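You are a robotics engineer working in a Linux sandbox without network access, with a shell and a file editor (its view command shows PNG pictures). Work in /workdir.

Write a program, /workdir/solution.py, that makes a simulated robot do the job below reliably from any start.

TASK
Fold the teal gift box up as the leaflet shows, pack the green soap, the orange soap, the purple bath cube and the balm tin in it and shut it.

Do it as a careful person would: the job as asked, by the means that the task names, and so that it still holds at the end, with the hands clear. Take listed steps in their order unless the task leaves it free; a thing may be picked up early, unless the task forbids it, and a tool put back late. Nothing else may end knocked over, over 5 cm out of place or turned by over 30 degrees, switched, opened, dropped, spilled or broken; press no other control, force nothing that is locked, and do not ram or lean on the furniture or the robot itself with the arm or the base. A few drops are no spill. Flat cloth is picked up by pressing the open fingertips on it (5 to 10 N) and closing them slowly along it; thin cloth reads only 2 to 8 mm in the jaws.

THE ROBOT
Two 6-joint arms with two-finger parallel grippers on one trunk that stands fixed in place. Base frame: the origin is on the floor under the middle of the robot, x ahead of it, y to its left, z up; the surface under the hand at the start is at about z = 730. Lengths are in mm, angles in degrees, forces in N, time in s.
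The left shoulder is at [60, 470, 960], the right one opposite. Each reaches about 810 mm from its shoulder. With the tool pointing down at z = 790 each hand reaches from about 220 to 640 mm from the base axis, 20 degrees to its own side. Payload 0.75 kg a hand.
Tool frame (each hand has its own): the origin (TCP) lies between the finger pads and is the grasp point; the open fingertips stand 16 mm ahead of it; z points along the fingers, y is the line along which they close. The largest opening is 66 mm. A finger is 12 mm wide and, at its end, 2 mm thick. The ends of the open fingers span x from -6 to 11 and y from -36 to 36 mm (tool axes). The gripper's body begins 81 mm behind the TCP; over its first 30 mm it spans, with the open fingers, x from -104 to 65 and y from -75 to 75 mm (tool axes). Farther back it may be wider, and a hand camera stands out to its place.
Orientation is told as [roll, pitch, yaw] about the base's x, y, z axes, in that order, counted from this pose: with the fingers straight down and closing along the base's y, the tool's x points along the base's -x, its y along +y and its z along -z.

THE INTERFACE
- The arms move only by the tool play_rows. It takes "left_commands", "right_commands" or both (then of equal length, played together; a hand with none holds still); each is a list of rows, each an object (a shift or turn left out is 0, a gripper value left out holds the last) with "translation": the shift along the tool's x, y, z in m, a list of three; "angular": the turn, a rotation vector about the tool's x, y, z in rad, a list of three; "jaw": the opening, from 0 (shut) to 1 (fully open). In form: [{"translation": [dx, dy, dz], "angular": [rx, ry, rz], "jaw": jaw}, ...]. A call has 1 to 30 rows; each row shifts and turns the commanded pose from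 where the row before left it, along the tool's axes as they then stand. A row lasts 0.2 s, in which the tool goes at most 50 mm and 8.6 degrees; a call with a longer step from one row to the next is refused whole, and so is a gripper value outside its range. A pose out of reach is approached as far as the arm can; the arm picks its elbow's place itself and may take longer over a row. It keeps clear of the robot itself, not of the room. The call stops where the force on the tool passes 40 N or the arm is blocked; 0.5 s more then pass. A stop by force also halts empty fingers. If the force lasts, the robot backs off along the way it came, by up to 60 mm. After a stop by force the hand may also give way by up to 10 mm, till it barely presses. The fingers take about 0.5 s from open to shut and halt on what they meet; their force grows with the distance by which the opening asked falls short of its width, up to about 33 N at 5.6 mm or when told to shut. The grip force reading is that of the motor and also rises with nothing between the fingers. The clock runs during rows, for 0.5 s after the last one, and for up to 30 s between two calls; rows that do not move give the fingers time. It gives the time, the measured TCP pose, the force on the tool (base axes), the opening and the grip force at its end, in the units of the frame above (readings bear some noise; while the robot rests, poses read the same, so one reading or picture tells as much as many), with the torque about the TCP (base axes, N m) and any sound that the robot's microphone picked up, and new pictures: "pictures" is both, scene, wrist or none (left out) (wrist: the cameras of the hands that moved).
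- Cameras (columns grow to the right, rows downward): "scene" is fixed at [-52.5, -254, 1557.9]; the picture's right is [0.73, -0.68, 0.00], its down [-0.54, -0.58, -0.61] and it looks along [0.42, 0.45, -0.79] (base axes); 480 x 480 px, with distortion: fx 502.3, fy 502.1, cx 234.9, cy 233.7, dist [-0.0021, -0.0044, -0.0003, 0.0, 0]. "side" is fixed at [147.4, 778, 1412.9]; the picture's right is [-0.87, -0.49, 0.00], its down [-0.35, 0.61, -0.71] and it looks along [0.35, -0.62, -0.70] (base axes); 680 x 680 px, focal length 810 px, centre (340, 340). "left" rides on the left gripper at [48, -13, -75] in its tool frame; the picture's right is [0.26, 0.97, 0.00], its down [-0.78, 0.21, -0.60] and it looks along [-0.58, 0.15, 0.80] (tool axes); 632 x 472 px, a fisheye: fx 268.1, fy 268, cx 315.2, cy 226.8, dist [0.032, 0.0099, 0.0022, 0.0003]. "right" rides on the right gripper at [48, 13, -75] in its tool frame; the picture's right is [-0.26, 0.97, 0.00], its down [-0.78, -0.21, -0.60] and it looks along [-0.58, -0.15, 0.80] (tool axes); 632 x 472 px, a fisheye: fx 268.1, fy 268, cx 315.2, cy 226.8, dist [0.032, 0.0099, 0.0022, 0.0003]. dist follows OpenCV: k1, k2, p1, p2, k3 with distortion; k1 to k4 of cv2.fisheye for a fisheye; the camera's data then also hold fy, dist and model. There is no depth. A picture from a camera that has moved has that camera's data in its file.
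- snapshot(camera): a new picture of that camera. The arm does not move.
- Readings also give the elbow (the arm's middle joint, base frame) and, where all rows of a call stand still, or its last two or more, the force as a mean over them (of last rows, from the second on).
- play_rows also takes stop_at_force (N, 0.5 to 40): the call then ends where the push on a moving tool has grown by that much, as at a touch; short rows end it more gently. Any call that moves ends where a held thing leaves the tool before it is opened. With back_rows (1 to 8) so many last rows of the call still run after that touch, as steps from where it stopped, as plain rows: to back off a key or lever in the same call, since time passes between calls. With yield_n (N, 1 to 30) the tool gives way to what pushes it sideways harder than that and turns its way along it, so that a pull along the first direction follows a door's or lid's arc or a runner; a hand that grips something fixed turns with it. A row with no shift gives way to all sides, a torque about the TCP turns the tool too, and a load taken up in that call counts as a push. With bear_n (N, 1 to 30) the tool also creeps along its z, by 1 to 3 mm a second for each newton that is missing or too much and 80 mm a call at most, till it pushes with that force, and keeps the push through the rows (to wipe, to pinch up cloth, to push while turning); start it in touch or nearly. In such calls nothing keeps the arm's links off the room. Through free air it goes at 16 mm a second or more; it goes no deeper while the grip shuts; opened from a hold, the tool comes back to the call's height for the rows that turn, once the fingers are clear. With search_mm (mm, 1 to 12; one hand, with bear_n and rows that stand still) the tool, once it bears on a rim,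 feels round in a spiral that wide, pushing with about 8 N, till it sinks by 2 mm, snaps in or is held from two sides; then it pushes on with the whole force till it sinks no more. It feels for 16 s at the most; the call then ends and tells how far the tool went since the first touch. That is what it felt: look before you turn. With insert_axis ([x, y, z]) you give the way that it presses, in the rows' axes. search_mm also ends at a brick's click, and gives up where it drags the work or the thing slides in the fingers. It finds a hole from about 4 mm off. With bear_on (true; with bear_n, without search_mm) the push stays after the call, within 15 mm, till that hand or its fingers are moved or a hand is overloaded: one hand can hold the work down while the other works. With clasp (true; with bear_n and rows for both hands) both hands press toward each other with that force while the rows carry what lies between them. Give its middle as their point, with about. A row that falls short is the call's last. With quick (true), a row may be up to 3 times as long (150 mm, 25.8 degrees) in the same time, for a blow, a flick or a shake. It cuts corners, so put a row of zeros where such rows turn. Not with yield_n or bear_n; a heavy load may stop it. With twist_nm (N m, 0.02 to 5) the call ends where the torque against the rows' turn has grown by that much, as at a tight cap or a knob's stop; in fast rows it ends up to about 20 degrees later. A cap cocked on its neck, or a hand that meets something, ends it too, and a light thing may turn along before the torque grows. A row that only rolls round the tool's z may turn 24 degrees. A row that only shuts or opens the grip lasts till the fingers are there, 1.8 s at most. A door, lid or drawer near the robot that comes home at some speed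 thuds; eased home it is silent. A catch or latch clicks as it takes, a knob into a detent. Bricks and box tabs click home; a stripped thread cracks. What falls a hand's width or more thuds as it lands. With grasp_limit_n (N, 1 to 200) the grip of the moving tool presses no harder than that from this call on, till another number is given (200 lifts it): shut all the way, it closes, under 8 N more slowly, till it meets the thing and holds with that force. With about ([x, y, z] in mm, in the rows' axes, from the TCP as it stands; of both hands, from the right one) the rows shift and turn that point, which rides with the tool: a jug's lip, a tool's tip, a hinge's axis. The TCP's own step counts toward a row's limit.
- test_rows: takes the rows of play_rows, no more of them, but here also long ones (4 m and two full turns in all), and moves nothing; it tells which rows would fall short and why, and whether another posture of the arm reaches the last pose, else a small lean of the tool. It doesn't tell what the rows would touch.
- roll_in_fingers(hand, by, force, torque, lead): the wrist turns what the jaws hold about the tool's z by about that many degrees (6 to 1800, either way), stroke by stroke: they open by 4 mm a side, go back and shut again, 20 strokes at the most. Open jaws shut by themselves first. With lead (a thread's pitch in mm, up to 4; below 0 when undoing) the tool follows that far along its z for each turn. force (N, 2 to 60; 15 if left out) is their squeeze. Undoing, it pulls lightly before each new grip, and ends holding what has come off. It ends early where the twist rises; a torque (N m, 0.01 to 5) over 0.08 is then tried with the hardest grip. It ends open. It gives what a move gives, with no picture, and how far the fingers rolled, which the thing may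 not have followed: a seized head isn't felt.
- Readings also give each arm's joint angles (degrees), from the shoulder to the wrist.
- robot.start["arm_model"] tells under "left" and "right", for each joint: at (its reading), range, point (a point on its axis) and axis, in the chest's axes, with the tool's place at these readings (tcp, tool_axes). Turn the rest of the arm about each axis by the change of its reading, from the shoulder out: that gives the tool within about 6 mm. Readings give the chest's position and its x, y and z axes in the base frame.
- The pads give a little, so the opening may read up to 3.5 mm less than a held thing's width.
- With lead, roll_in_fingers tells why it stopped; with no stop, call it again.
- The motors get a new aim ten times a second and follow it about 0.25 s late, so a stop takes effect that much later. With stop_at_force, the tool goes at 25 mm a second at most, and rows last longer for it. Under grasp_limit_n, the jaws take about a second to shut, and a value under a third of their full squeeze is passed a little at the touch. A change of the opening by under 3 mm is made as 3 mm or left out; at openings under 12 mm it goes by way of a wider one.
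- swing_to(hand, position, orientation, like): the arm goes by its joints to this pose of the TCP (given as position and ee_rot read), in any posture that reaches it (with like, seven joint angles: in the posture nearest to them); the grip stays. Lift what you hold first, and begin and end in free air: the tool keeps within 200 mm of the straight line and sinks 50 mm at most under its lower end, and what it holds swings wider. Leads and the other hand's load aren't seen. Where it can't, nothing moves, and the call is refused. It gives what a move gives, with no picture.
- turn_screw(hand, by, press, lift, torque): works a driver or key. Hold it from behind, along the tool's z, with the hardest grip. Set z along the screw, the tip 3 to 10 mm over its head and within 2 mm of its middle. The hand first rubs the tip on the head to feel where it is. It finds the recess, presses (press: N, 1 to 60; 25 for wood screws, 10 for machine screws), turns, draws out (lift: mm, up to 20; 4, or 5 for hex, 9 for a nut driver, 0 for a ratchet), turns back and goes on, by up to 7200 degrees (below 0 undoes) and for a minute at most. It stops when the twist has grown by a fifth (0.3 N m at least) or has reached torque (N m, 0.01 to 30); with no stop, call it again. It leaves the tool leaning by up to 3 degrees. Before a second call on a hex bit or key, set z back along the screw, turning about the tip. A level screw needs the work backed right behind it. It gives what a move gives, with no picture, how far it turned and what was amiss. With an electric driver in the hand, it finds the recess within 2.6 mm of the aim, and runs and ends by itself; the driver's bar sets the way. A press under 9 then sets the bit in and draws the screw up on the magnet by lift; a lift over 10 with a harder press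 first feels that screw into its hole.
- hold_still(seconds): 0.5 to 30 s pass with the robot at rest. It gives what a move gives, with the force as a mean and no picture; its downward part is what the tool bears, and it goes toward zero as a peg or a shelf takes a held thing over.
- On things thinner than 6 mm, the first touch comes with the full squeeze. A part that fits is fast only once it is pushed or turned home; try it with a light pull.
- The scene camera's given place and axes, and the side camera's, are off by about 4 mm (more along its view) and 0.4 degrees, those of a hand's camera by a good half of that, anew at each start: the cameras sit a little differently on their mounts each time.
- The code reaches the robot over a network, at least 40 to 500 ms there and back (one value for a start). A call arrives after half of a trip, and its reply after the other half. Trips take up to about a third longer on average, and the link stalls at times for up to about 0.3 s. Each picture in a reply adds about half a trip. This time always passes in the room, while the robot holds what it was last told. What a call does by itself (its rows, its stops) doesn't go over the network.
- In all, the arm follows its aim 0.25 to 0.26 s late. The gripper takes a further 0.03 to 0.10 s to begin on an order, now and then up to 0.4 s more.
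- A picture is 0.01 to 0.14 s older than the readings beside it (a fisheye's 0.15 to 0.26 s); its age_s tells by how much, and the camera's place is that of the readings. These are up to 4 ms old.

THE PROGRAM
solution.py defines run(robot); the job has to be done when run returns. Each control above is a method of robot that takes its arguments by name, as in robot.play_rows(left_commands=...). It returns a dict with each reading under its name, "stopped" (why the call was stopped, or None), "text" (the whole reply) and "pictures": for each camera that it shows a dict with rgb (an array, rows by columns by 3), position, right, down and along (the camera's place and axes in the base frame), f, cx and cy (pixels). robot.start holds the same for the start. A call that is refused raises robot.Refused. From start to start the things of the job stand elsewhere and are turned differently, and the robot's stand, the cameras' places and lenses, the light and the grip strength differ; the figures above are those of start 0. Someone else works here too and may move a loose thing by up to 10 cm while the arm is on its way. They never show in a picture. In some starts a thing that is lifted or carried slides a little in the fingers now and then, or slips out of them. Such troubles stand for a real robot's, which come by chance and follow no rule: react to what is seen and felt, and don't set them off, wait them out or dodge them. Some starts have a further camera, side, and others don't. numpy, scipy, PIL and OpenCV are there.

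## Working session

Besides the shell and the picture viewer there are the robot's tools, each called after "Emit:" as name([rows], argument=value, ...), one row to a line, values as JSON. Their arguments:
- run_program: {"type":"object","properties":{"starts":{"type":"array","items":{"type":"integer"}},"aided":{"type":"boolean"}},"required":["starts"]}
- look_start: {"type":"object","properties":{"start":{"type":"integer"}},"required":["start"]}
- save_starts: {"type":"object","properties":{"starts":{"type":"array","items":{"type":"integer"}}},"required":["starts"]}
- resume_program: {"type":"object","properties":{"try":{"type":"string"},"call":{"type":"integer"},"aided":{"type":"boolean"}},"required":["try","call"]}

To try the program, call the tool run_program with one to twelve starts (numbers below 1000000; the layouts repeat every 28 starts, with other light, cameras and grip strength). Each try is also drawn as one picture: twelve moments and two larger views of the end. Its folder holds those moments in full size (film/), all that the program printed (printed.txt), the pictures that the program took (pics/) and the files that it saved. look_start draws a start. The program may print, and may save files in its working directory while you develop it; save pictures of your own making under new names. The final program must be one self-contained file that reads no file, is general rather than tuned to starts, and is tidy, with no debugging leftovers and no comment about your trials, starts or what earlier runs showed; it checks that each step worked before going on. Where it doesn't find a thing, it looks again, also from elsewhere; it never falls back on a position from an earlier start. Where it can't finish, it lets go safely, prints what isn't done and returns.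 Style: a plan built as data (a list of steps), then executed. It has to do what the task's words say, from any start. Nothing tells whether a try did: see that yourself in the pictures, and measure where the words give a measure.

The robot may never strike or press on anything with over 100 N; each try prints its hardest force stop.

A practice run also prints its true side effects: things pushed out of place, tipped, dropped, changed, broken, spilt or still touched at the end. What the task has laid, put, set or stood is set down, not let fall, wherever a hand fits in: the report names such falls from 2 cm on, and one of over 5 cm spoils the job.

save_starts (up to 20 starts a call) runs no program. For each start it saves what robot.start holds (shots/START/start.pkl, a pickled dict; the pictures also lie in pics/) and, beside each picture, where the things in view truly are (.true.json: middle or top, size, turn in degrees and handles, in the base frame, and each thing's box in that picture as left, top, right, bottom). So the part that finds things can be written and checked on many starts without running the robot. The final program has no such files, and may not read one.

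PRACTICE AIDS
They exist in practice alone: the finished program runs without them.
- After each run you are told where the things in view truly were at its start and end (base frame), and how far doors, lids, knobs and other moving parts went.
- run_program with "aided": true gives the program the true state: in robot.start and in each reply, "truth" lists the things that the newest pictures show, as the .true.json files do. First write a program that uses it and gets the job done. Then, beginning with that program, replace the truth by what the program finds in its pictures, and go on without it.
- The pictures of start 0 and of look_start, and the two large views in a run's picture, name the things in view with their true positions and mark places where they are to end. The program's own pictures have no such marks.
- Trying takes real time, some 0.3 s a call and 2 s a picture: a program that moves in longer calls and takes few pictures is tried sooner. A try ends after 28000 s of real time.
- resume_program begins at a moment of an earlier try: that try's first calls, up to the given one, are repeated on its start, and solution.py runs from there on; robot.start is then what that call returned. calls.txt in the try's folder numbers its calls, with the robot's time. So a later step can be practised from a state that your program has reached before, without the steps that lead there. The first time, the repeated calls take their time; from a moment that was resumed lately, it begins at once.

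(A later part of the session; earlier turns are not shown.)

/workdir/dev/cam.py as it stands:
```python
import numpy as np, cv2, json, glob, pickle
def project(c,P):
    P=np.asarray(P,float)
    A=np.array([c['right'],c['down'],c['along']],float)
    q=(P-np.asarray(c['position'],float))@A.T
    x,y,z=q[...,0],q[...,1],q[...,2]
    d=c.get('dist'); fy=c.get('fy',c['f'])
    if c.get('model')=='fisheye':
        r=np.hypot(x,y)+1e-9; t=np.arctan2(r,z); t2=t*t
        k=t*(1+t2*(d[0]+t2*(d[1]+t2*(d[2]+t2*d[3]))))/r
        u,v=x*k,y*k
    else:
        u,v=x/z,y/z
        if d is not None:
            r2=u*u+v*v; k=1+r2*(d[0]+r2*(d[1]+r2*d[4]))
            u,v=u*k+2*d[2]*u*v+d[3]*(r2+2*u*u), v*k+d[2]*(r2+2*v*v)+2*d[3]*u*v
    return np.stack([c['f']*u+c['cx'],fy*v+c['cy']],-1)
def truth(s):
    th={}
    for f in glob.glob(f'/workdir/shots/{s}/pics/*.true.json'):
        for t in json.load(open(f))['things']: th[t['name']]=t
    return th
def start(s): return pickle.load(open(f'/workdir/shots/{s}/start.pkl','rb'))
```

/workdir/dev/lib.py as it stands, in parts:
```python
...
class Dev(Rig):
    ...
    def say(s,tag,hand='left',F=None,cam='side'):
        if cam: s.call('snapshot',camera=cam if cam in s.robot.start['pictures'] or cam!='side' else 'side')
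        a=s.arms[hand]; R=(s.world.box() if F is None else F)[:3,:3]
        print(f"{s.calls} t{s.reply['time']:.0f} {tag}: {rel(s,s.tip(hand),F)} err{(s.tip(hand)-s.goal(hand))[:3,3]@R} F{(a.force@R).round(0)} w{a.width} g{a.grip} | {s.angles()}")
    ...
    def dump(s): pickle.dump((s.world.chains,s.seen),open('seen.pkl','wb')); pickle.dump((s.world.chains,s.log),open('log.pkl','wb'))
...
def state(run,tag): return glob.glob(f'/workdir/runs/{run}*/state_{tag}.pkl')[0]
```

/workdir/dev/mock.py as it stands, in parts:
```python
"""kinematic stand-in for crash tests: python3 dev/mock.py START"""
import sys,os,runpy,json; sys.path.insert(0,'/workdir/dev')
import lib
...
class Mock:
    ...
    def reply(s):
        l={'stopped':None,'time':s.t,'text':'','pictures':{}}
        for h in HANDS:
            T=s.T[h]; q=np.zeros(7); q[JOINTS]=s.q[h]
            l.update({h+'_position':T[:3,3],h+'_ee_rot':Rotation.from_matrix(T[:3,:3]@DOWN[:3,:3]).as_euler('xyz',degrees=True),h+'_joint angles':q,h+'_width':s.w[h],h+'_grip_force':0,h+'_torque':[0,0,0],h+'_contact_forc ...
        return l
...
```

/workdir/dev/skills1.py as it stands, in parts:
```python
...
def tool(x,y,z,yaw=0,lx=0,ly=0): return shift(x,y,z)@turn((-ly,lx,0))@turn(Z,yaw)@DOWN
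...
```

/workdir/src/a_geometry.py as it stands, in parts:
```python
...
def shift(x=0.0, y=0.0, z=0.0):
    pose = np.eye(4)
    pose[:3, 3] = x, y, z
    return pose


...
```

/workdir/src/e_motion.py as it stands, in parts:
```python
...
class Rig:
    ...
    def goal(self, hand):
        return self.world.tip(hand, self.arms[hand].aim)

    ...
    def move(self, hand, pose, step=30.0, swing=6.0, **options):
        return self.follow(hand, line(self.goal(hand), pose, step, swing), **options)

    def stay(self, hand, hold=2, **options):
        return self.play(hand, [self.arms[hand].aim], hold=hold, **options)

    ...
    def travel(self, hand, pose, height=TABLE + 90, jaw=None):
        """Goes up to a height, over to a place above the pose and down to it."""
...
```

View /tmp/m0.png

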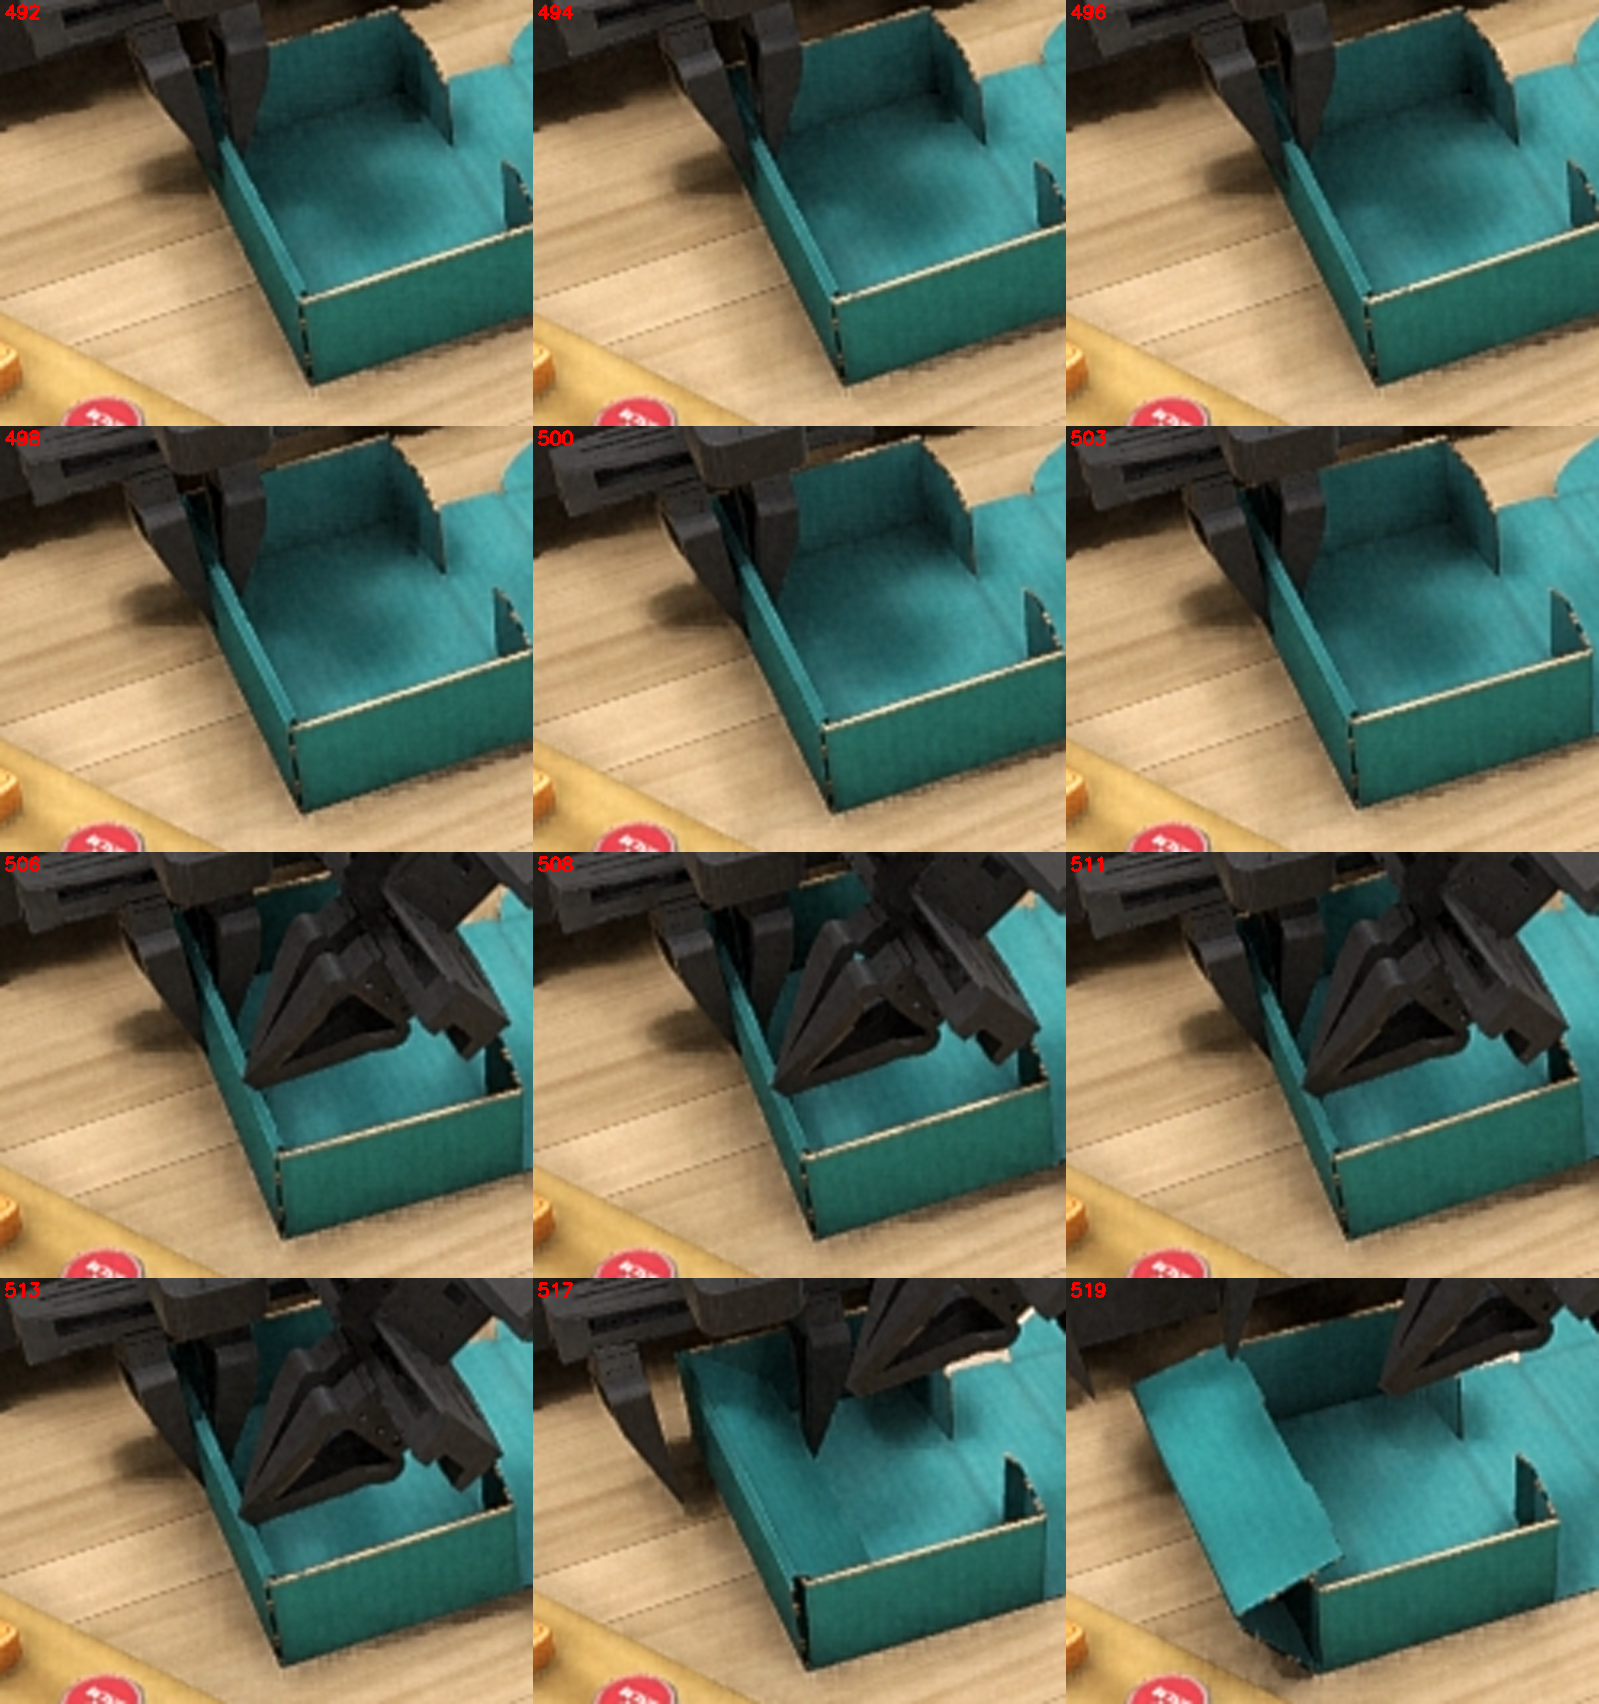

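```bash
cd /workdir; for r in 025 026 027 028; do echo == $r; cut -c1-230 runs/${r}_start19/printed.txt | sed -e 's/err\[[^]]*\]//' ; done | head -130
```

```text
== 025
resumed 184
199 t308 bent: [  4.1 -27.   20.9] [56.9 -0.5 -0.5]  F[1. 2. 4.] w1.1 g25.8 | rs=145 ls=72 rfe=-8 lfe=-1 rbe=-9 lbe=-1 box 388 238 733 y-2 t1
204 t312 released: [ -2.    0.1 104.3] [ 3.2  0.1 -0.1]  F[-0. -2. -6.] w65.9 g0.0 | rs=85 ls=72 rfe=-1 (lfe=-1) rbe=-1 (lbe=-1) box 392 247 731 y-2 t0
!! 212 stopped in row 2 (left hand): the held thing left the tool; the commanded pose is now the measured one {}
216 t334 bent: [ -3.7 -26.5  18.6] [ -57.9   -0.4 -179.9]  F[ 4.  9. 11.] w0.7 g26.1 | rs=85 ls=148 rfe=-1 lfe=-24 rbe=-1 lbe=-24 (llw=1) box 391 246 731 y-3 t0
221 t339 released: [  0.9  -1.  102.7] [ -3.4  -0.2 179.8]  F[ 2.  1. -7.] w65.5 g0.2 | rs=85 ls=87 (rfe=-1) lfe=-10 (rbe=-1) lbe=-10 llw=1 box 392 246 731 y-3 t0
slide (388, 240) [392.  234.9  -2.9] rs=85 ls=87 rfe=-1 lfe=-10 rbe=-1 lbe=-10 (llw=1) box 389 240 731 y-3 t0
235 t365 hold: [ -53.2 -159.6    3.5] [ 30.2 -11.2  -3.4]  F[-1. -3. 23.] w0.0 g19.4 | (rs=85) (ls=87) rfe=-1 lfe=-10 rbe=-1 lbe=-10 (llw=1) box 389 240 731 y-3 t0
## saved c call 235
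243 t378 pinched: [93.1 90.6 27.9] [ -6.4   0.1 -91. ]  F[-0. -0.  0.] w1.1 g25.6 | rs=85 (ls=87) (rfe=-1) lfe=-10 rbe=-1 (lbe=-10) (llw=1) box 389 240 731 y-3 t0
245 t384 right back ear 152: [77.5 24.7 39.5] [ 5.1  3.  60.2]  F[-12.   5.   1.] w1.5 g25.8 | rs=81 (ls=87) rfe=-1 lfe=-10 rbe=148 (lbe=-10) fw=-4 wt=3 iw=3 bw=-1 (llw=1) box 390 239 739 y-3 t2
250 t394 let go: [68.6 60.2 88.6] [ 0.2  5.4 -0.7]  F[-2.  0. -5.] w21.8 g0.0 | rs=84 (ls=87) (rfe=-1) lfe=-10 rbe=87 (lbe=-10) fw=-1 (llw=1) box 392 239 731 y-4 t0
258 t406 pinched: [ 93.2 -89.7  32.8] [ 6.5 -0.2 90.9]  F[-16.  10.   0.] w1.1 g26.0 | rs=84 ls=87 rfe=-1 lfe=-10 rbe=87 (lbe=-10) fw=-1 (llw=1) box 392 239 731 y-4 t0
260 t412 right front ear 152: [ 79.5 -30.9  37.5] [ -5.7   2.9 -61. ]  F[-15.   5.   0.] w1.5 g26.0 | rs=80 ls=87 rfe=148 lfe=-10 rbe=87 (lbe=-10) fw=-6 wt=2 iw=3 (llw=1) box 392 239 734 y-4 t2
265 t422 let go: [ 69.7 -54.5  87.8] [0.2 6.1 1.1]  F[-2.  1. -6.] w21.8 g0.1 | rs=83 ls=87 rfe=87 lfe=-10 rbe=87 (lbe=-10) (llw=1) box 392 239 731 y-4 t0
272 t433 pinched: [-98.5  89.6  32.8] [-5.9  1.1 99.8]  F[ 2. -1.  5.] w1.1 g26.3 | (rs=83) ls=87 rfe=87 lfe=-10 (rbe=87) lbe=-10 llw=1 box 392 239 731 y-4 t0
274 t438 left back ear 152: [-75.7  35.   35.7] [  5.9  -2.4 -61.4]  F[ 5.  3. -1.] w0.7 g25.9 | (rs=83) ls=85 rfe=87 lfe=-10 rbe=87 lbe=149 fw=1 bw=-1 llw=1 box 395 238 732 y-5 t1
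279 t449 let go: [-66.9  56.9  87.7] [-0.1 -5.9  0.2]  F[-1.  2. -6.] w21.8 g0.0 | (rs=83) ls=84 rfe=87 lfe=-10 rbe=87 lbe=87 llw=1 box 395 238 731 y-5 t0
287 t462 hold: [  75.6 -162.3    2.9] [33.1 -4.6 -1.9]  F[ -8. -11.  22.] w0.0 g20.3 | rs=83 (ls=84) rfe=87 (lfe=-10) rbe=87 lbe=87 (llw=1) box 395 237 731 y-5 t0
293 t473 pinched: [-101.2  -88.8   30.5] [  5.7   1.5 -99.6]  F[-2. -4. 10.] w1.1 g25.9 | rs=83 ls=84 rfe=87 lfe=-10 (rbe=87) lbe=87 (llw=1) box 395 238 731 y-5 t0
295 t479 left front ear 152: [-79.6 -25.6  32.7] [-4.5 -3.3 61. ]  F[ 5. -3. -6.] w1.1 g25.9 | (rs=83) ls=86 rfe=87 lfe=149 rbe=87 lbe=87 fw=1 bw=-1 (llw=1) box 393 237 732 y-4 t1
300 t489 let go: [-67.3 -56.9  86. ] [ 0.2 -6.  -0.7]  F[-1.  3. -6.] w21.8 g0.0 | rs=83 ls=84 rfe=87 lfe=87 rbe=87 lbe=87 (bw=-1) (llw=1) box 392 237 731 y-4 t0
303 t494 released: [  6.9  58.8 151.7] [ -0.1   0.3 -91.6]  F[-1.  1. -6.] w65.5 g0.1 | rs=83 ls=84 rfe=87 (lfe=87) rbe=87 lbe=87 (llw=1) box 392 237 731 y-4 t0
## saved d call 306
313 t511 inner wall above False flip1: [ 0.6 24.1  3.7] [  1.8   0.2 180. ]  F[-5.  4. -4.] w65.5 g0.0 | rs=83 ls=84 rfe=87 lfe=87 rbe=87 lbe=87 (llw=1) box 392 236 731 y-4 t0
315 t518 squeezed: [ 2.2 22.6 -0. ] [   1.9    0.2 -179.9]  F[-1.  1. 19.] w62.5 g12.9 | rs=83 ls=84 rfe=87 lfe=87 rbe=87 lbe=87 (llw=1) box 392 236 731 y-4 t0
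317 t522 rolled 50: [ 2.2  6.2 16.4] [-46.4  -0.4 179.7]  F[-2. -2. 19.] w39.6 g0.0 | rs=83 ls=84 rfe=86 lfe=87 rbe=87 lbe=87 iw=3 (llw=1) box 392 233 731 y-4 t0
321 t524 released: [-1.  16.3 60.5] [ -33.3   -0.3 -179.9]  F[-7.  6. -6.] w65.9 g0.1 | rs=83 ls=84 rfe=86 lfe=87 rbe=87 lbe=87 wt=1 iw=3 (llw=1) box 392 233 731 y-4 t0
330 t541 squeezed: [ 0.9 22.   0.7] [   0.6    0.2 -179.7]  F[-3.  2. 32.] w62.2 g10.5 | rs=83 ls=84 rfe=86 lfe=87 rbe=87 lbe=87 wt=1 iw=3 (llw=1) box 392 233 731 y-4 t0
332 t545 rolled 50: [ 0.5 11.  23.4] [ -47.9   -0.7 -179.8]  F[-3.  5. 24.] w54.8 g5.7 | rs=83 ls=84 rfe=86 lfe=87 rbe=87 lbe=87 wt=9 iw=50 (llw=1) box 392 232 731 y-4 t0
336 t547 released: [-0.8 13.6 60.4] [ -33.4   -0.3 -179.7]  F[-7.  7. -6.] w65.9 g0.1 | rs=83 ls=84 rfe=86 lfe=87 rbe=87 lbe=87 wt=2 iw=21 (llw=1) box 391 234 731 y-3 t0
slide (330, 215) [351.2 212.6  -4.3] rs=83 ls=84 rfe=86 lfe=87 rbe=87 lbe=87 wt=2 iw=21 (llw=1) box 350 216 731 y-4 t0
slide (330, 215) [334.8 212.7  -4.9] rs=83 ls=84 rfe=86 lfe=87 rbe=87 lbe=87 wt=2 iw=21 (llw=1) box 334 216 731 y-5 t0
355 t577 hold: [ 0.  26.5  3.7] [-0.5 25.8 89.1]  F[-8.  7. 35.] w0.0 g20.6 | rs=83 ls=84 rfe=86 lfe=87 rbe=87 lbe=87 wt=2 (iw=21) (llw=1) box 334 216 731 y-5 t0
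## saved e call 355
362 t585 pinched: [ -23.3 -134.6   27.8] [35.2  1.5  0.3]  F[-0.  0.  1.] w1.1 g25.8 | rs=83 ls=84 rfe=86 lfe=87 rbe=87 lbe=87 fw=7 wt=8 iw=38 (llw=1) box 335 215 731 y-5 t0
!! 363 stopped in row 8 (left hand): the force on the tool passed its limit at 46 N (the readings are from after the stop); the commanded pose is now the measured one {}
364 t588 lifted: [ -23.2 -122.4   56.9] [30.7  1.8  0.3]  F[3. 7. 0.] w0.7 g26.2 | rs=83 ls=84 rfe=86 lfe=87 rbe=87 lbe=87 fw=31 wt=4 iw=24 bw=1 (llw=1) box 337 215 732 y-6 t1
369 t591 let go: [ -27.2 -152.3   96.6] [31.9  2.2  2.2]  F[ 5. 12. -5.] w65.9 g0.1 | rs=83 ls=84 rfe=86 lfe=87 rbe=87 lbe=87 fw=15 wt=3 iw=22 (llw=1) box 335 213 731 y-6 t0
## saved f call 372
380 t610 pinched: [-1.1 81.4 39.3] [ 19.6  -0.5 179.7]  F[1. 0. 5.] w0.7 g26.0 | rs=83 ls=84 rfe=86 lfe=86 rbe=86 lbe=87 fw=2 wt=14 iw=55 (llw=1) box 332 204 733 y-6 t2
383 t621 bent: [ 9.7 29.4 24.5] [-54.2   2.4 179.9]  F[-2.  1.  4.] w1.1 g26.0 | rs=83 ls=84 rfe=86 lfe=86 rbe=86 lbe=87 fw=1 wt=9 iw=136 bw=-2 (llw=1) box 322 212 732 y-5 t1
388 t625 released: [ 6.5 52.3 83.4] [ -0.9   1.4 179.9]  F[ 1. -1. -6.] w65.9 g0.1 | rs=83 ls=84 rfe=86 lfe=86 rbe=86 lbe=87 fw=8 iw=80 (bw=-2) (llw=1) box 322 215 731 y-4 t0
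!! 393 stopped in row 4 (left hand): the force on the tool passed its limit at 46 N (the readings are from after the stop); the commanded pose is now the measured one {}
393 t635 hold: [-5.8 23.9  4.1] [ 0.8 26.3 90.5]  F[-1. -1.  1.] w0.0 g0.2 | rs=83 ls=84 rfe=86 lfe=86 rbe=86 lbe=87 fw=8 iw=80 (llw=1) box 322 215 731 y-4 t0
## saved g call 393
401 t645 before: [ -26.7 -137.8    8.1] [40.   3.7  1.6]  F[-4. -9.  5.] w0.0 g19.7 | rs=83 ls=84 rfe=86 lfe=86 rbe=86 lbe=87 fw=8 iw=80 (llw=1) box 320 214 731 y-4 t0
404 t650 arc50: [ -27.4 -104.    24. ] [39.3  4.1  1.5]  F[-4. -9.  1.] w0.0 g19.6 | rs=83 ls=84 rfe=86 lfe=86 rbe=86 lbe=86 fw=25 wt=1 iw=79 (llw=1) box 320 224 731 y-5 t0
406 t652 arc86: [-24.4 -82.6  32.2] [39.3  3.7  1.4]  F[ -6. -14.   4.] w33.3 g0.0 | rs=83 ls=84 rfe=86 lfe=86 rbe=86 lbe=86 fw=48 wt=2 iw=79 (llw=1) box 324 245 731 y-6 t0
408 t654 apex: [-23.1 -71.2  49.9] [39.1  3.9  1. ]  F[ -5. -12.   2.] w33.7 g0.0 | rs=83 ls=84 rfe=85 lfe=86 rbe=86 lbe=86 fw=24 wt=3 iw=81 (llw=1) box 326 261 731 y-7 t0
410 t656 over: [-21.7 -50.5  57.3] [39.2  3.6  0.9]  F[ -6. -17.   4.] w33.7 g0.1 | rs=83 ls=84 rfe=85 lfe=86 rbe=86 lbe=86 fw=23 wt=3 iw=81 (llw=1) box 328 279 731 y-8 t0
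412 t657 down37: [-21.5 -48.2  48.3] [40.1  3.4  1.1]  F[1. 1. 3.] w33.7 g0.0 | rs=83 ls=84 rfe=85 lfe=86 rbe=86 lbe=86 fw=23 wt=3 iw=81 (llw=1) box 329 284 731 y-8 t0
414 t659 down27: [-22.1 -50.1  34.3] [39.5  3.5  1. ]  F[ -4. -10.   4.] w33.7 g0.0 | rs=83 ls=84 rfe=85 lfe=86 rbe=86 lbe=86 fw=21 wt=3 iw=81 (llw=1) box 329 287 731 y-8 t0
416 t660 down17: [-22.5 -50.8  23.9] [39.3  3.5  1. ]  F[ -4. -11.   4.] w33.7 g0.0 | rs=83 ls=84 rfe=85 lfe=86 rbe=86 lbe=86 fw=18 wt=3 iw=81 (llw=1) box 330 291 731 y-8 t0
## saved h call 416
== 026
resumed 355
357 t578 eased: [ 0.4 25.9  3.8] [-0.4 25.9 89.5]  F[-13.   6.  23.] w0.0 g20.0 | rs=83 ls=84 rfe=86 lfe=87 rbe=87 lbe=87 wt=2 (iw=21) (llw=1) box 335 215 731 y-5 t0
364 t587 pinched: [ -22.6 -135.1   28.1] [35.2  1.3  0.4]  F[-4. -8.  4.] w1.1 g26.0 | rs=83 ls=84 rfe=86 lfe=87 rbe=87 lbe=87 fw=4 wt=9 iw=40 (llw=1) box 336 215 731 y-5 t0
367 t594 lifted: [ -22.2 -109.    74.7] [28.2  1.6  0.2]  F[ -2. -10.  -2.] w0.7 g26.0 | rs=83 ls=84 rfe=86 lfe=87 rbe=87 lbe=87 fw=53 wt=-1 iw=10 bw=1 (llw=1) box 336 213 732 y-6 t1
372 t598 let go: [ -26.  -153.2   87.6] [30.4  2.1  1.6]  F[ 5. 12. -5.] w65.9 g0.1 | rs=83 ls=84 rfe=86 lfe=87 rbe=87 lbe=87 fw=26 wt=2 iw=22 (llw=1) box 337 213 731 y-6 t0
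## saved f call 375
383 t617 pinched: [ 0.  72.6 49.7] [ 20.2  -0.3 179.8]  F[-5.  6. -0.] w1.1 g26.1 | rs=83 ls=84 rfe=86 lfe=87 rbe=86 lbe=87 fw=21 wt=10 iw=38 (llw=1) box 336 206 731 y-5 t0
386 t628 bent: [-0.4 34.  39.3] [-55.4  -0.5 180. ]  F[-0.  2.  4.] w0.7 g26.0 | rs=83 ls=84 rfe=86 lfe=87 rbe=86 lbe=87 fw=21 wt=12 iw=113 (llw=1) box 335 210 731 y-5 t0
391 t632 released: [  1.5  51.4 109.2] [ -2.4  -0.3 179.5]  F[ 2. -0. -6.] w65.9 g0.1 | rs=83 ls=84 rfe=86 lfe=87 rbe=86 lbe=87 fw=26 wt=2 iw=62 (llw=1) box 334 210 731 y-5 t0
396 t642 hold: [ 1.9 22.7  4. ] [-0.9 26.1 89.4]  F[-6.  4. 17.] w0.0 g19.9 | rs=83 ls=84 rfe=86 lfe=87 rbe=86 lbe=87 fw=26 wt=2 iw=62 (llw=1) box 334 210 731 y-5 t0
## saved g call 396
402 t650 before: [ -24.  -132.8   12.6] [39.7  3.6  1. ]  F[-4. -9.  5.] w0.0 g20.5 | rs=83 ls=84 rfe=86 lfe=87 rbe=86 lbe=87 fw=26 wt=2 iw=62 (llw=1) box 335 209 731 y-6 t0
405 t654 arc50: [ -23.  -100.7   29.6] [39.7  3.8  1.2]  F[ -4. -12.   5.] w0.0 g20.3 | rs=83 ls=84 rfe=86 lfe=87 rbe=86 lbe=87 fw=45 wt=1 iw=62 (llw=1) box 335 209 731 y-6 t0
407 t656 arc86: [-22.5 -81.1  33.1] [39.8  3.4  1.4]  F[ -5. -14.   5.] w34.0 g0.1 | rs=83 ls=84 rfe=89 lfe=89 rbe=86 lbe=87 fw=85 wt=1 iw=62 (llw=1) box 335 209 731 y-6 t0
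409 t658 apex: [-23.  -73.4  45.7] [38.4  3.8  1.3]  F[ -5. -18.   1.] w32.9 g0.0 | rs=82 ls=83 rfe=120 lfe=121 rbe=86 lbe=87 fw=94 wt=1 iw=62 (llw=1) box 335 209 731 y-6 t0
411 t660 over: [-22.3 -54.   44.4] [38.3  3.9  1.1]  F[ -5. -19.   4.] w33.7 g0.1 | rs=69 ls=69 rfe=147 lfe=148 rbe=86 lbe=87 fw=113 wt=1 iw=52 (llw=1) box 336 209 731 y-6 t0
413 t661 down37: [-23.7 -46.3  48.8] [40.   3.6  1.4]  F[ -4. -11.   7.] w34.4 g0.9 | rs=71 ls=71 rfe=146 lfe=146 rbe=86 lbe=87 fw=112 wt=1 iw=52 (llw=1) box 336 209 731 y-6 t0
415 t663 down27: [-23.5 -43.6  45.8] [40.8  3.4  1.4]  F[-4. -9.  9.] w34.8 g1.9 | rs=72 ls=71 rfe=156 lfe=155 rbe=86 lbe=87 fw=114 wt=4 iw=61 (llw=1) box 336 209 731 y-6 t0
417 t664 down17: [-23.5 -40.8  39.3] [41.4  3.3  1.3]  F[-2. -4. 10.] w35.1 g3.3 | rs=70 ls=71 rfe=168 lfe=168 rbe=86 lbe=87 fw=117 wt=7 iw=90 (llw=1) box 336 209 731 y-6 t0
## saved h call 417
== 027
resumed 375
383 t617 pinched: [-0.1 72.2 49.5] [ 20.3  -0.2 179.8]  F[ 0. -1. -1.] w1.1 g26.3 | rs=83 ls=84 rfe=86 lfe=87 rbe=86 lbe=87 fw=20 wt=10 iw=39 (llw=1) box 335 208 731 y-5 t0
386 t628 bent: [-2.4 36.8 26.1] [-55.5  -0.5 179.8]  F[-0.  1.  4.] w0.7 g25.5 | rs=83 ls=84 rfe=86 lfe=87 rbe=86 lbe=87 fw=8 wt=11 iw=128 bw=-1 (llw=1) box 337 210 732 y-5 t1
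392 t633 released: [ -0.   40.3 143.5] [-10.3  -0.4 179.5]  F[ 7. -8. -0.] w65.5 g0.0 | rs=83 ls=84 rfe=86 lfe=87 rbe=86 lbe=87 fw=21 wt=3 iw=75 (bw=-1) (llw=1) box 337 209 731 y-6 t0
397 t643 hold: [ 1.8 22.2  4.2] [-0.8 26.2 88.8]  F[-7.  4. 18.] w0.0 g21.0 | rs=83 ls=84 rfe=86 lfe=87 rbe=86 lbe=87 fw=21 (wt=3) iw=75 (llw=1) box 337 209 731 y-6 t0
## saved g call 397
403 t651 before: [ -23.2 -135.8    8.5] [43.8  3.5  1.2]  F[-3. -9.  6.] w0.0 g20.3 | rs=83 ls=84 rfe=86 lfe=87 rbe=86 lbe=87 fw=21 wt=3 iw=75 (llw=1) box 339 208 731 y-6 t0
406 t656 pushed: [-23.2 -97.8  26.1] [43.6  3.5  1.4]  F[ -4. -11.   4.] w50.3 g0.1 | rs=83 ls=84 rfe=86 lfe=87 rbe=86 lbe=87 fw=71 wt=2 iw=74 (llw=1) box 340 209 731 y-6 t0
408 t659 apex: [-23.1 -76.2  63.2] [43.8  3.5  1.6]  F[ -4. -13.   4.] w50.7 g0.0 | rs=83 ls=84 rfe=87 lfe=87 rbe=86 lbe=87 fw=58 wt=3 iw=82 (llw=1) box 340 209 731 y-6 t0
410 t661 over: [-22.3 -54.1  61.2] [43.5  3.4  1.4]  F[ -7. -16.   5.] w50.7 g0.1 | rs=83 ls=84 rfe=88 lfe=88 rbe=86 lbe=87 fw=78 wt=3 iw=76 (llw=1) box 340 209 731 y-6 t0
412 t663 down5: [-23.3 -52.4  43.9] [43.6  3.6  1.4]  F[ -4. -11.   7.] w44.0 g0.2 | rs=84 ls=84 rfe=91 lfe=88 rbe=86 lbe=87 fw=81 wt=5 iw=98 (llw=1) box 340 209 731 y-6 t0
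!! 413 stopped in row 6 (right hand): the held thing left the tool; the commanded pose is now the measured one {}
414 t666 down-20: [-22.9 -52.9  35.1] [37.1 -2.5 -1. ]  F[3. 8. 0.] w31.8 g0.4 | rs=87 ls=87 rfe=89 lfe=89 rbe=86 lbe=87 fw=88 wt=8 iw=120 (llw=1) box 341 208 731 y-6 t0
416 t668 down-45: [-24.7 -55.2  36.3] [ 28.8 -11.1  -2.6]  F[ -3. -19.   5.] w24.1 g0.4 | rs=88 ls=88 rfe=90 lfe=90 rbe=86 lbe=87 fw=89 wt=9 iw=129 (llw=1) box 340 207 731 y-6 t0
418 t670 down-68: [-24.5 -57.1  34.5] [ 21.5 -19.1  -3.6]  F[-0.  3.  6.] w14.1 g5.3 | rs=88 ls=88 rfe=90 lfe=90 rbe=86 lbe=87 fw=90 wt=25 iw=133 (llw=1) box 341 208 731 y-6 t0
## saved h call 418
420 t672 shut: [-24.6 -58.1  34. ] [ 21.1 -19.3  -3.2]  F[ -3. -15.   3.] w11.8 g25.3 | rs=89 ls=89 rfe=90 lfe=90 rbe=86 lbe=87 fw=90 wt=32 iw=133 (llw=1) box 341 208 731 y-6 t0
== 028
resumed 418
422 t676 left gone: [-25.  -56.9  34. ] [ 21.4 -19.1  -3.3]  F[ 0. -1.  2.] w5.2 g25.6 | rs=89 ls=89 rfe=90 lfe=90 rbe=84 lbe=87 fw=90 wt=53 iw=126 bw=-2 (llw=1) box 338 222 754 y-3 t20
424 t678 pulled: [-27.3 -55.3  32. ] [ 21.7 -18.9  -3.5]  F[ 3. 16. -2.] w5.2 g26.0 | (rs=89) ls=89 rfe=90 lfe=90 rbe=84 lbe=87 fw=90 wt=54 iw=126 bw=-2 lid=-1 (llw=1) box 330 159 752 y-3 t21
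426 t680 roll 12: [-26.1 -58.3  33.3] [ 12.8 -19.7  -2.7]  F[ -2. -15.   6.] w5.2 g25.8 | (rs=89) ls=89 rfe=90 lfe=90 rbe=84 lbe=87 fw=90 wt=54 iw=126 bw=-2 lid=-1 (llw=1) box 333 153 744 y-5 t13
428 t682 roll 3: [-26.8 -56.8  33.6] [  3.7 -19.8  -0.4]  F[ -2. -16.   6.] w5.2 g25.9 | rs=89 ls=89 rfe=90 lfe=90 rbe=84 lbe=87 fw=90 wt=54 iw=125 bw=-2 (lid=-1) (llw=1) box 333 151 735 y-5 t4
430 t686 held: [-26.9 -56.8  33.6] [  3.6 -19.8  -0.4]  F[ -2. -13.   7.] w5.2 g25.8 | rs=89 ls=89 rfe=90 lfe=90 rbe=84 lbe=87 fw=90 wt=54 iw=126 bw=-2 (lid=-1) (llw=1) box 333 151 735 y-5 t4
## saved i call 430
  look 432 left 11 [335.2 155.9  -5.2] ([333.0, 151.0, 735.0], -5.0, 4)
434 t692 above: [ 46.4 -73.4  90.5] [-3.  18.5 -0.6]  F[ 12. -16.  32.] w0.0 g20.4 | rs=89 ls=89 rfe=90 lfe=90 rbe=84 lbe=87 fw=90 wt=55 iw=124 bw=-2 (lid=-1) (llw=1) box 333 150 735 y-5 t4
436 t694 press 4: [ 47.1 -73.7  88.9] [-3.4 18.4 -0.6]  F[ 1. -7. 35.] w0.0 g20.4 | rs=89 ls=89 rfe=90 lfe=90 rbe=84 lbe=87 fw=90 wt=56 iw=124 bw=-2 (lid=-1) (llw=1) box 332 150 734 y-5 t3
!! 437 stopped in row 3 (left hand): the force on the tool passed its limit at 40 N (the readings are from after the stop) (hand on the other arm); the commanded pose is now the measured one {}
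438 t695 press 10: [ 47.7 -75.2  92. ] [-4.  18.2 -0.5]  F[-1.  1.  7.] w0.0 g0.0 | rs=89 ls=89 rfe=90 lfe=90 rbe=84 lbe=87 fw=90 wt=56 iw=124 bw=-2 (lid=-1) (llw=1) box 332 150 735 y-5 t4
!! 439 stopped in row 4 (left hand): the force on the tool passed its limit at 40 N (the readings are from after the stop) (hand on the other arm); the commanded pose is now the measured one {}
440 t696 press 18: [ 49.7 -74.9  91.9] [-4.3 17.6 -0.1]  F[-1.  1.  8.] w0.0 g0.1 | rs=89 ls=89 rfe=90 lfe=90 rbe=84 lbe=87 fw=90 wt=55 iw=124 bw=-2 (lid=-1) (llw=1) box 332 150 734 y-5 t3
444 t700 open: [-30.9 -68.9  29.8] [  3.  -18.4   0.1]  F[ 5. 18. -2.] w30.0 g0.2 | rs=89 ls=89 rfe=90 lfe=90 rbe=84 lbe=87 fw=88 wt=38 iw=105 (lid=-1) (llw=1) box 331 139 731 y-4 t0
```

```bash
cd /workdir; cat > solution.py <<'E'
import sys; sys.path.insert(0,'/workdir/dev')
from skills2 import *
def run(robot):
    g=Dev(robot,state('028','i')); w=g.world
    try:
        T=g.goal(R); g.move(R,shift(z=-4)@T,push=-12*Z,hold=2); g.say('down',R)
        g.move(R,g.tip(R),push=-3*Z,hold=2); g.stay(R,jaw=12,hold=2,push=-3*Z); g.stay(R,jaw=6.5,hold=3,push=-3*Z); g.say('eased',R)
        best=None
        for yaw in(90,-90):
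            P=tool(50,-57.2-10,56-3,yaw,0,50); T=w.box()@P
            if (T[:3,0]@Z)<0: best=P
        P=best; w.x[:2]+=(-3,-6)
        g.travel(L,w.box()@shift(0,30,40)@P,jaw=0,height=TABLE+150); g.move(L,w.box()@shift(z=8)@P,hold=1); g.say('above')
        for f in(10,15,20,25,29):
            g.move(L,w.box()@P,push=-f*Z,hold=4); print([k for k in g.reply if not k.startswith(('left','right'))], g.reply['text'][:200].replace('\n','|')); g.say(f'press {f}')
        g.stay(R,jaw=0,hold=3,grasp_limit_n=8,push=-3*Z); print(g.reply['text'][:200].replace('\n','|')); g.say('squeeze',R)
        g.stay(R,jaw=30,hold=2,grasp_limit_n=200); g.say('open',R)
        g.move(L,shift(z=5)@g.tip(L),step=3,hold=1); g.move(L,shift(0,40,50)@g.goal(L));  g.say('left off',R)
        g.move(R,shift(-20,0,70)@g.goal(R)); g.say('away',R)
    finally: g.dump()
E
python3 dev/mock.py 19 runs/028_start19/state_i.pkl | tail -3
```

```text
453 t23 open: [-36.  -61.5  -4.7] [  0.4 -17.4   1.3] err[-4.4 -0.9 -2.4] F[0. 0. 0.] w30.0 g0.0 | (rs=89) (ls=89) (rfe=90) (lfe=90) (rbe=84) (lbe=87) (fw=90) (wt=54) (iw=126) (bw=-2) (lid=-1) (llw=1) box 333 151 735 y-5 t4
456 t28 left off: [-36.  -61.5  -4.7] [  0.4 -17.4   1.3] err[-4.4 -0.9 -2.4] F[0. 0. 0.] w30.0 g0.0 | (rs=89) (ls=89) (rfe=90) (lfe=90) (rbe=84) (lbe=87) (fw=90) (wt=54) (iw=126) (bw=-2) (lid=-1) (llw=1) box 333 151 735 y-5 t4
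458 t29 away: [-55.4 -61.3  81.3] [  1.4 -17.6   0.9] err[-3.8  1.3 13.6] F[0. 0. 0.] w30.0 g0.0 | (rs=89) (ls=89) (rfe=90) (lfe=90) (rbe=84) (lbe=87) (fw=90) (wt=54) (iw=126) (bw=-2) (lid=-1) (llw=1) box 333 151 735 y-5 t4
```

Emit:
resume_program(try="028_start19", call=430, aided=true)

```text
start 19: the program ran to its end; ended at 720 s after 28 calls; force stops 0; side effects: none; picture: runs/030_start19/film.png
truly, at the start (base frame, mm): teal gift box middle [380.0, 225.0, 731.0], turned -8.0 degrees; green soap middle [463.0, -88.0, 747.0], turned -146.0 degrees; teal gift box inside top [380.0, 226.0, 732.0], turned -8.0 degrees; orange soap middle [346.0, -58.0, 747.0], turned -153.0 degrees; purple bath cube middle [388.0, -131.0, 747.0], turned -144.0 degrees; balm tin middle [421.0, -15.0, 747.0], turned -150.0 degrees; teal gift box front wall middle [368.0, 139.0, 731.0], turned to -0.0 degrees (shut 90.0, open 0.0); teal gift box wall top middle [364.0, 110.0, 731.0], turned to -0.0 degrees (shut 90.0, open 0.0); teal gift box inner wall middle [360.0, 81.0, 731.0], turned to 0.0 degrees (shut 90.0, open 0.0); teal gift box right front ear middle [485.0, 123.0, 731.0], turned to -0.0 degrees (shut 90.0, open 0.0); teal gift box right side middle [497.0, 209.0, 731.0], turned to -0.0 degrees (shut 90.0, open 0.0); teal gift box left front ear middle [251.0, 155.0, 731.0], turned to -0.0 degrees (shut 90.0, open 0.0); teal gift box left side middle [263.0, 241.0, 731.0], turned to -0.0 degrees (shut 90.0, open 0.0); teal gift box back wall middle [392.0, 311.0, 731.0], turned to -0.0 degrees (shut 90.0, open 0.0); bamboo soap board middle [404.0, -73.0, 734.0], turned -150.0 degrees; teal gift box right back ear middle [508.0, 294.0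, 731.0], turned to 0.0 degrees (shut 90.0, open 0.0)
truly, at the end (base frame, mm): teal gift box middle [320.0, 155.0, 731.0], turned -4.0 degrees; green soap middle [463.0, -88.0, 747.0], turned -146.0 degrees; teal gift box inside top [320.0, 156.0, 732.0], turned -4.0 degrees; orange soap middle [346.0, -58.0, 747.0], turned -153.0 degrees; purple bath cube middle [388.0, -131.0, 747.0], turned -144.0 degrees; balm tin middle [421.0, -15.0, 747.0], turned -150.0 degrees; teal gift box inner wall middle [315.0, 87.0, 786.0], turned to 75.5 degrees (shut 90.0, open 0.0); teal gift box wall top middle [314.0, 62.0, 776.0], turned to 36.0 degrees (shut 90.0, open 0.0); teal gift box left front ear middle [254.0, 101.0, 759.0], turned to 87.3 degrees (shut 90.0, open 0.0); teal gift box right front ear middle [379.0, 92.0, 760.0], turned to 86.7 degrees (shut 90.0, open 0.0); teal gift box front wall middle [315.0, 79.0, 752.0], turned to 52.0 degrees (shut 90.0, open 0.0); teal gift box right side middle [413.0, 148.0, 758.0], turned to 86.3 degrees (shut 90.0, open 0.0); teal gift box left side middle [228.0, 161.0, 758.0], turned to 88.0 degrees (shut 90.0, open 0.0); teal gift box right back ear middle [388.0, 210.0, 760.0], turned to 84.4 degrees (shut 90.0, open 0.0); teal gift box left back ear middle [261.0, 218.0, 759.0], turned to 86.4 degrees (shut 90.0, open 0.0); teal gift box back wall middle [326.0, 241.0, 731.0], turned to -0.1 degrees (shut 90.0, open 0.0)
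truly, parts that move: teal gift box front wall turns from 90 (shut) to 0 (open) degrees: -0 at the start, -0 to 90.5 on the way, 52 at the end; teal gift box wall top turns from 90 (shut) to 0 (open) degrees: -0 at the start, -0 to 70.1 on the way, 36 at the end; teal gift box inner wall turns from 90 (shut) to 0 (open) degrees: 0 at the start, 0 to 126.2 on the way, 75.5 at the end; teal gift box right front ear turns from 90 (shut) to 0 (open) degrees: -0 at the start, -0 to 90 on the way, 86.7 at the end; teal gift box right side turns from 90 (shut) to 0 (open) degrees: -0 at the start, -0 to 88.9 on the way, 86.3 at the end; teal gift box left front ear turns from 90 (shut) to 0 (open) degrees: -0 at the start, -0 to 90 on the way, 87.3 at the end; teal gift box left side turns from 90 (shut) to 0 (open) degrees: -0 at the start, -0 to 88.9 on the way, 88 at the end; teal gift box back wall turns from 90 (shut) to 0 (open) degrees: -0 at the start, -2.5 to -0 on the way, -0.1 at the end
['stopped', 'text', 'time', 'chest position', 'chest axes', 'truth', 'pictures'] time: 708.6|left_position: [362.3, 76.6, 789.0]|left_ee_rot: [3.2, -46.7, -102.8]|left_contact_force: [-0.2, 0.4, 21.9]|left_mean force: [0.17, 0.55, 23.07]|left_torque: [-0.32, 0.54, -0.21]|left_widt
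445 t709 press 20: [ 50.3 -67.7  53.5] [  0.8 -49.1 -90.8] err[ 0.3 -0.5  0.5] F[-0.  0. 22.] w0.0 g20.4 | rs=89 ls=89 rfe=90 lfe=90 rbe=84 lbe=86 fw=90 wt=64 iw=113 bw=-2 (lid=-1) (llw=1) box 328 146 733 y-4 t2
['stopped', 'text', 'time', 'chest position', 'chest axes', 'truth', 'pictures'] time: 710.5|left_position: [362.3, 76.8, 789.0]|left_ee_rot: [3.1, -46.6, -102.7]|left_contact_force: [-1.5, 0.7, 27.1]|left_mean force: [-0.96, 0.48, 28.0]|left_torque: [-0.3, 0.52, -0.15]|left_width
447 t710 press 25: [ 50.2 -67.5  53.5] [  0.7 -49.  -90.7] err[ 0.2 -0.3  0.5] F[-2.  1. 27.] w0.0 g20.3 | rs=89 ls=89 rfe=90 lfe=90 rbe=84 lbe=86 fw=90 wt=70 iw=110 bw=-2 (lid=-1) (llw=1) box 329 147 733 y-4 t2
['stopped', 'text', 'time', 'chest position', 'chest axes', 'truth', 'pictures'] time: 712.3|left_position: [362.4, 76.9, 789.1]|left_ee_rot: [3.1, -46.6, -102.6]|left_contact_force: [1.5, -2.0, 32.9]|left_mean force: [1.74, -2.04, 31.75]|left_torque: [-0.1, 0.79, -0.28]|left_widt
449 t712 press 29: [ 50.3 -67.4  53.6] [  0.7 -49.  -90.6] err[ 0.3 -0.2  0.6] F[ 2. -2. 33.] w0.0 g20.3 | rs=89 ls=89 rfe=90 lfe=90 rbe=84 lbe=86 fw=90 wt=70 iw=110 bw=-2 (lid=-1) (llw=1) box 329 147 733 y-4 t2
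time: 714.0|left_position: [362.4, 77.0, 789.1]|left_ee_rot: [3.1, -46.6, -102.6]|left_contact_force: [1.3, -2.3, 31.8]|left_mean force: [1.67, -2.2, 32.02]|left_torque: [-0.23, 0.74, -0.22]|left_widt
451 t714 squeeze: [-28.5 -54.3  34. ] [  2.7 -18.9   0.2] err[-4.2 -5.   0.8] F[-1. -9. -0.] w5.9 g8.0 | rs=89 ls=89 rfe=90 lfe=90 rbe=84 lbe=86 fw=90 wt=70 iw=111 bw=-2 (lid=-1) (llw=1) box 329 147 733 y-4 t2
453 t715 open: [-28.9 -54.2  34.1] [  2.6 -18.8   0.2] err[-4.6 -4.8  0.9] F[ 0.  4. -6.] w30.0 g0.6 | rs=88 ls=89 rfe=90 lfe=90 rbe=84 lbe=86 fw=89 wt=64 iw=91 (lid=-1) (llw=1) box 329 147 732 y-4 t1
456 t718 left off: [-28.2 -53.5  35.3] [  2.8 -19.1   0.4] err[-3.9 -4.2  2.1] F[ 1.  4. -2.] w30.0 g0.7 | rs=88 ls=88 rfe=90 lfe=90 rbe=84 lbe=86 fw=88 wt=48 iw=96 (lid=-1) (llw=1) box 326 144 731 y-1 t0
458 t720 away: [-46.9 -53.2 101.9] [  2.7 -19.4   0.5] err[-2.7 -1.9 -1.3] F[ 4. 22. -2.] w30.0 g0.2 | rs=86 ls=88 rfe=87 lfe=87 rbe=84 lbe=86 fw=52 wt=36 iw=76 (lid=-1) (llw=1) box 320 155 731 y-4 t0
```

```bash
cd /workdir; cat dev/cam.py; ls runs/030_start19/pics runs/027_start19/pics | head -60; python3 - <<'E'
import cv2
a=cv2.imread('/workdir/runs/030_start19/pics/'+sorted(__import__('os').listdir('/workdir/runs/030_start19/pics'))[7])
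cv2.imwrite('/tmp/m0.png',cv2.resize(a,None,fx=2,fy=2,interpolation=cv2.INTER_CUBIC))
E
```

```text
import numpy as np, cv2, json, glob, pickle
def project(c,P):
    P=np.asarray(P,float)
    A=np.array([c['right'],c['down'],c['along']],float)
    q=(P-np.asarray(c['position'],float))@A.T
    x,y,z=q[...,0],q[...,1],q[...,2]
    d=c.get('dist'); fy=c.get('fy',c['f'])
    if c.get('model')=='fisheye':
        r=np.hypot(x,y)+1e-9; t=np.arctan2(r,z); t2=t*t
        k=t*(1+t2*(d[0]+t2*(d[1]+t2*(d[2]+t2*d[3]))))/r
        u,v=x*k,y*k
    else:
        u,v=x/z,y/z
        if d is not None:
            r2=u*u+v*v; k=1+r2*(d[0]+r2*(d[1]+r2*d[4]))
            u,v=u*k+2*d[2]*u*v+d[3]*(r2+2*u*u), v*k+d[2]*(r2+2*v*v)+2*d[3]*u*v
    return np.stack([c['f']*u+c['cx'],fy*v+c['cy']],-1)
def truth(s):
    th={}
    for f in glob.glob(f'/workdir/shots/{s}/pics/*.true.json'):
        for t in json.load(open(f))['things']: th[t['name']]=t
    return th
def start(s): return pickle.load(open(f'/workdir/shots/{s}/start.pkl','rb'))
runs/027_start19/pics:
434_left.json
434_left.png
440_side.json
440_side.png
443_side.json
443_side.png
448_side.json
448_side.png
449_left.json
449_left.png
451_left.json
451_left.png
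457_right.json
457_right.png
461_side.json
461_side.png
464_side.json
464_side.png
466_side.json
466_side.png
468_side.json
468_side.png
470_side.json
470_side.png
472_side.json
472_side.png
474_side.json
474_side.png
476_side.json
476_side.png
478_side.json
478_side.png

runs/030_start19/pics:
493_side.json
493_side.png
495_side.json
495_side.png
499_side.json
499_side.png
502_side.json
502_side.png
504_side.json
504_side.png
506_side.json
506_side.png
508_side.json
508_side.png
510_side.json
510_side.png
512_side.json
512_side.png
514_side.json
514_side.png
516_side.json
516_side.png
519_side.json
519_side.png
521_side.json
```

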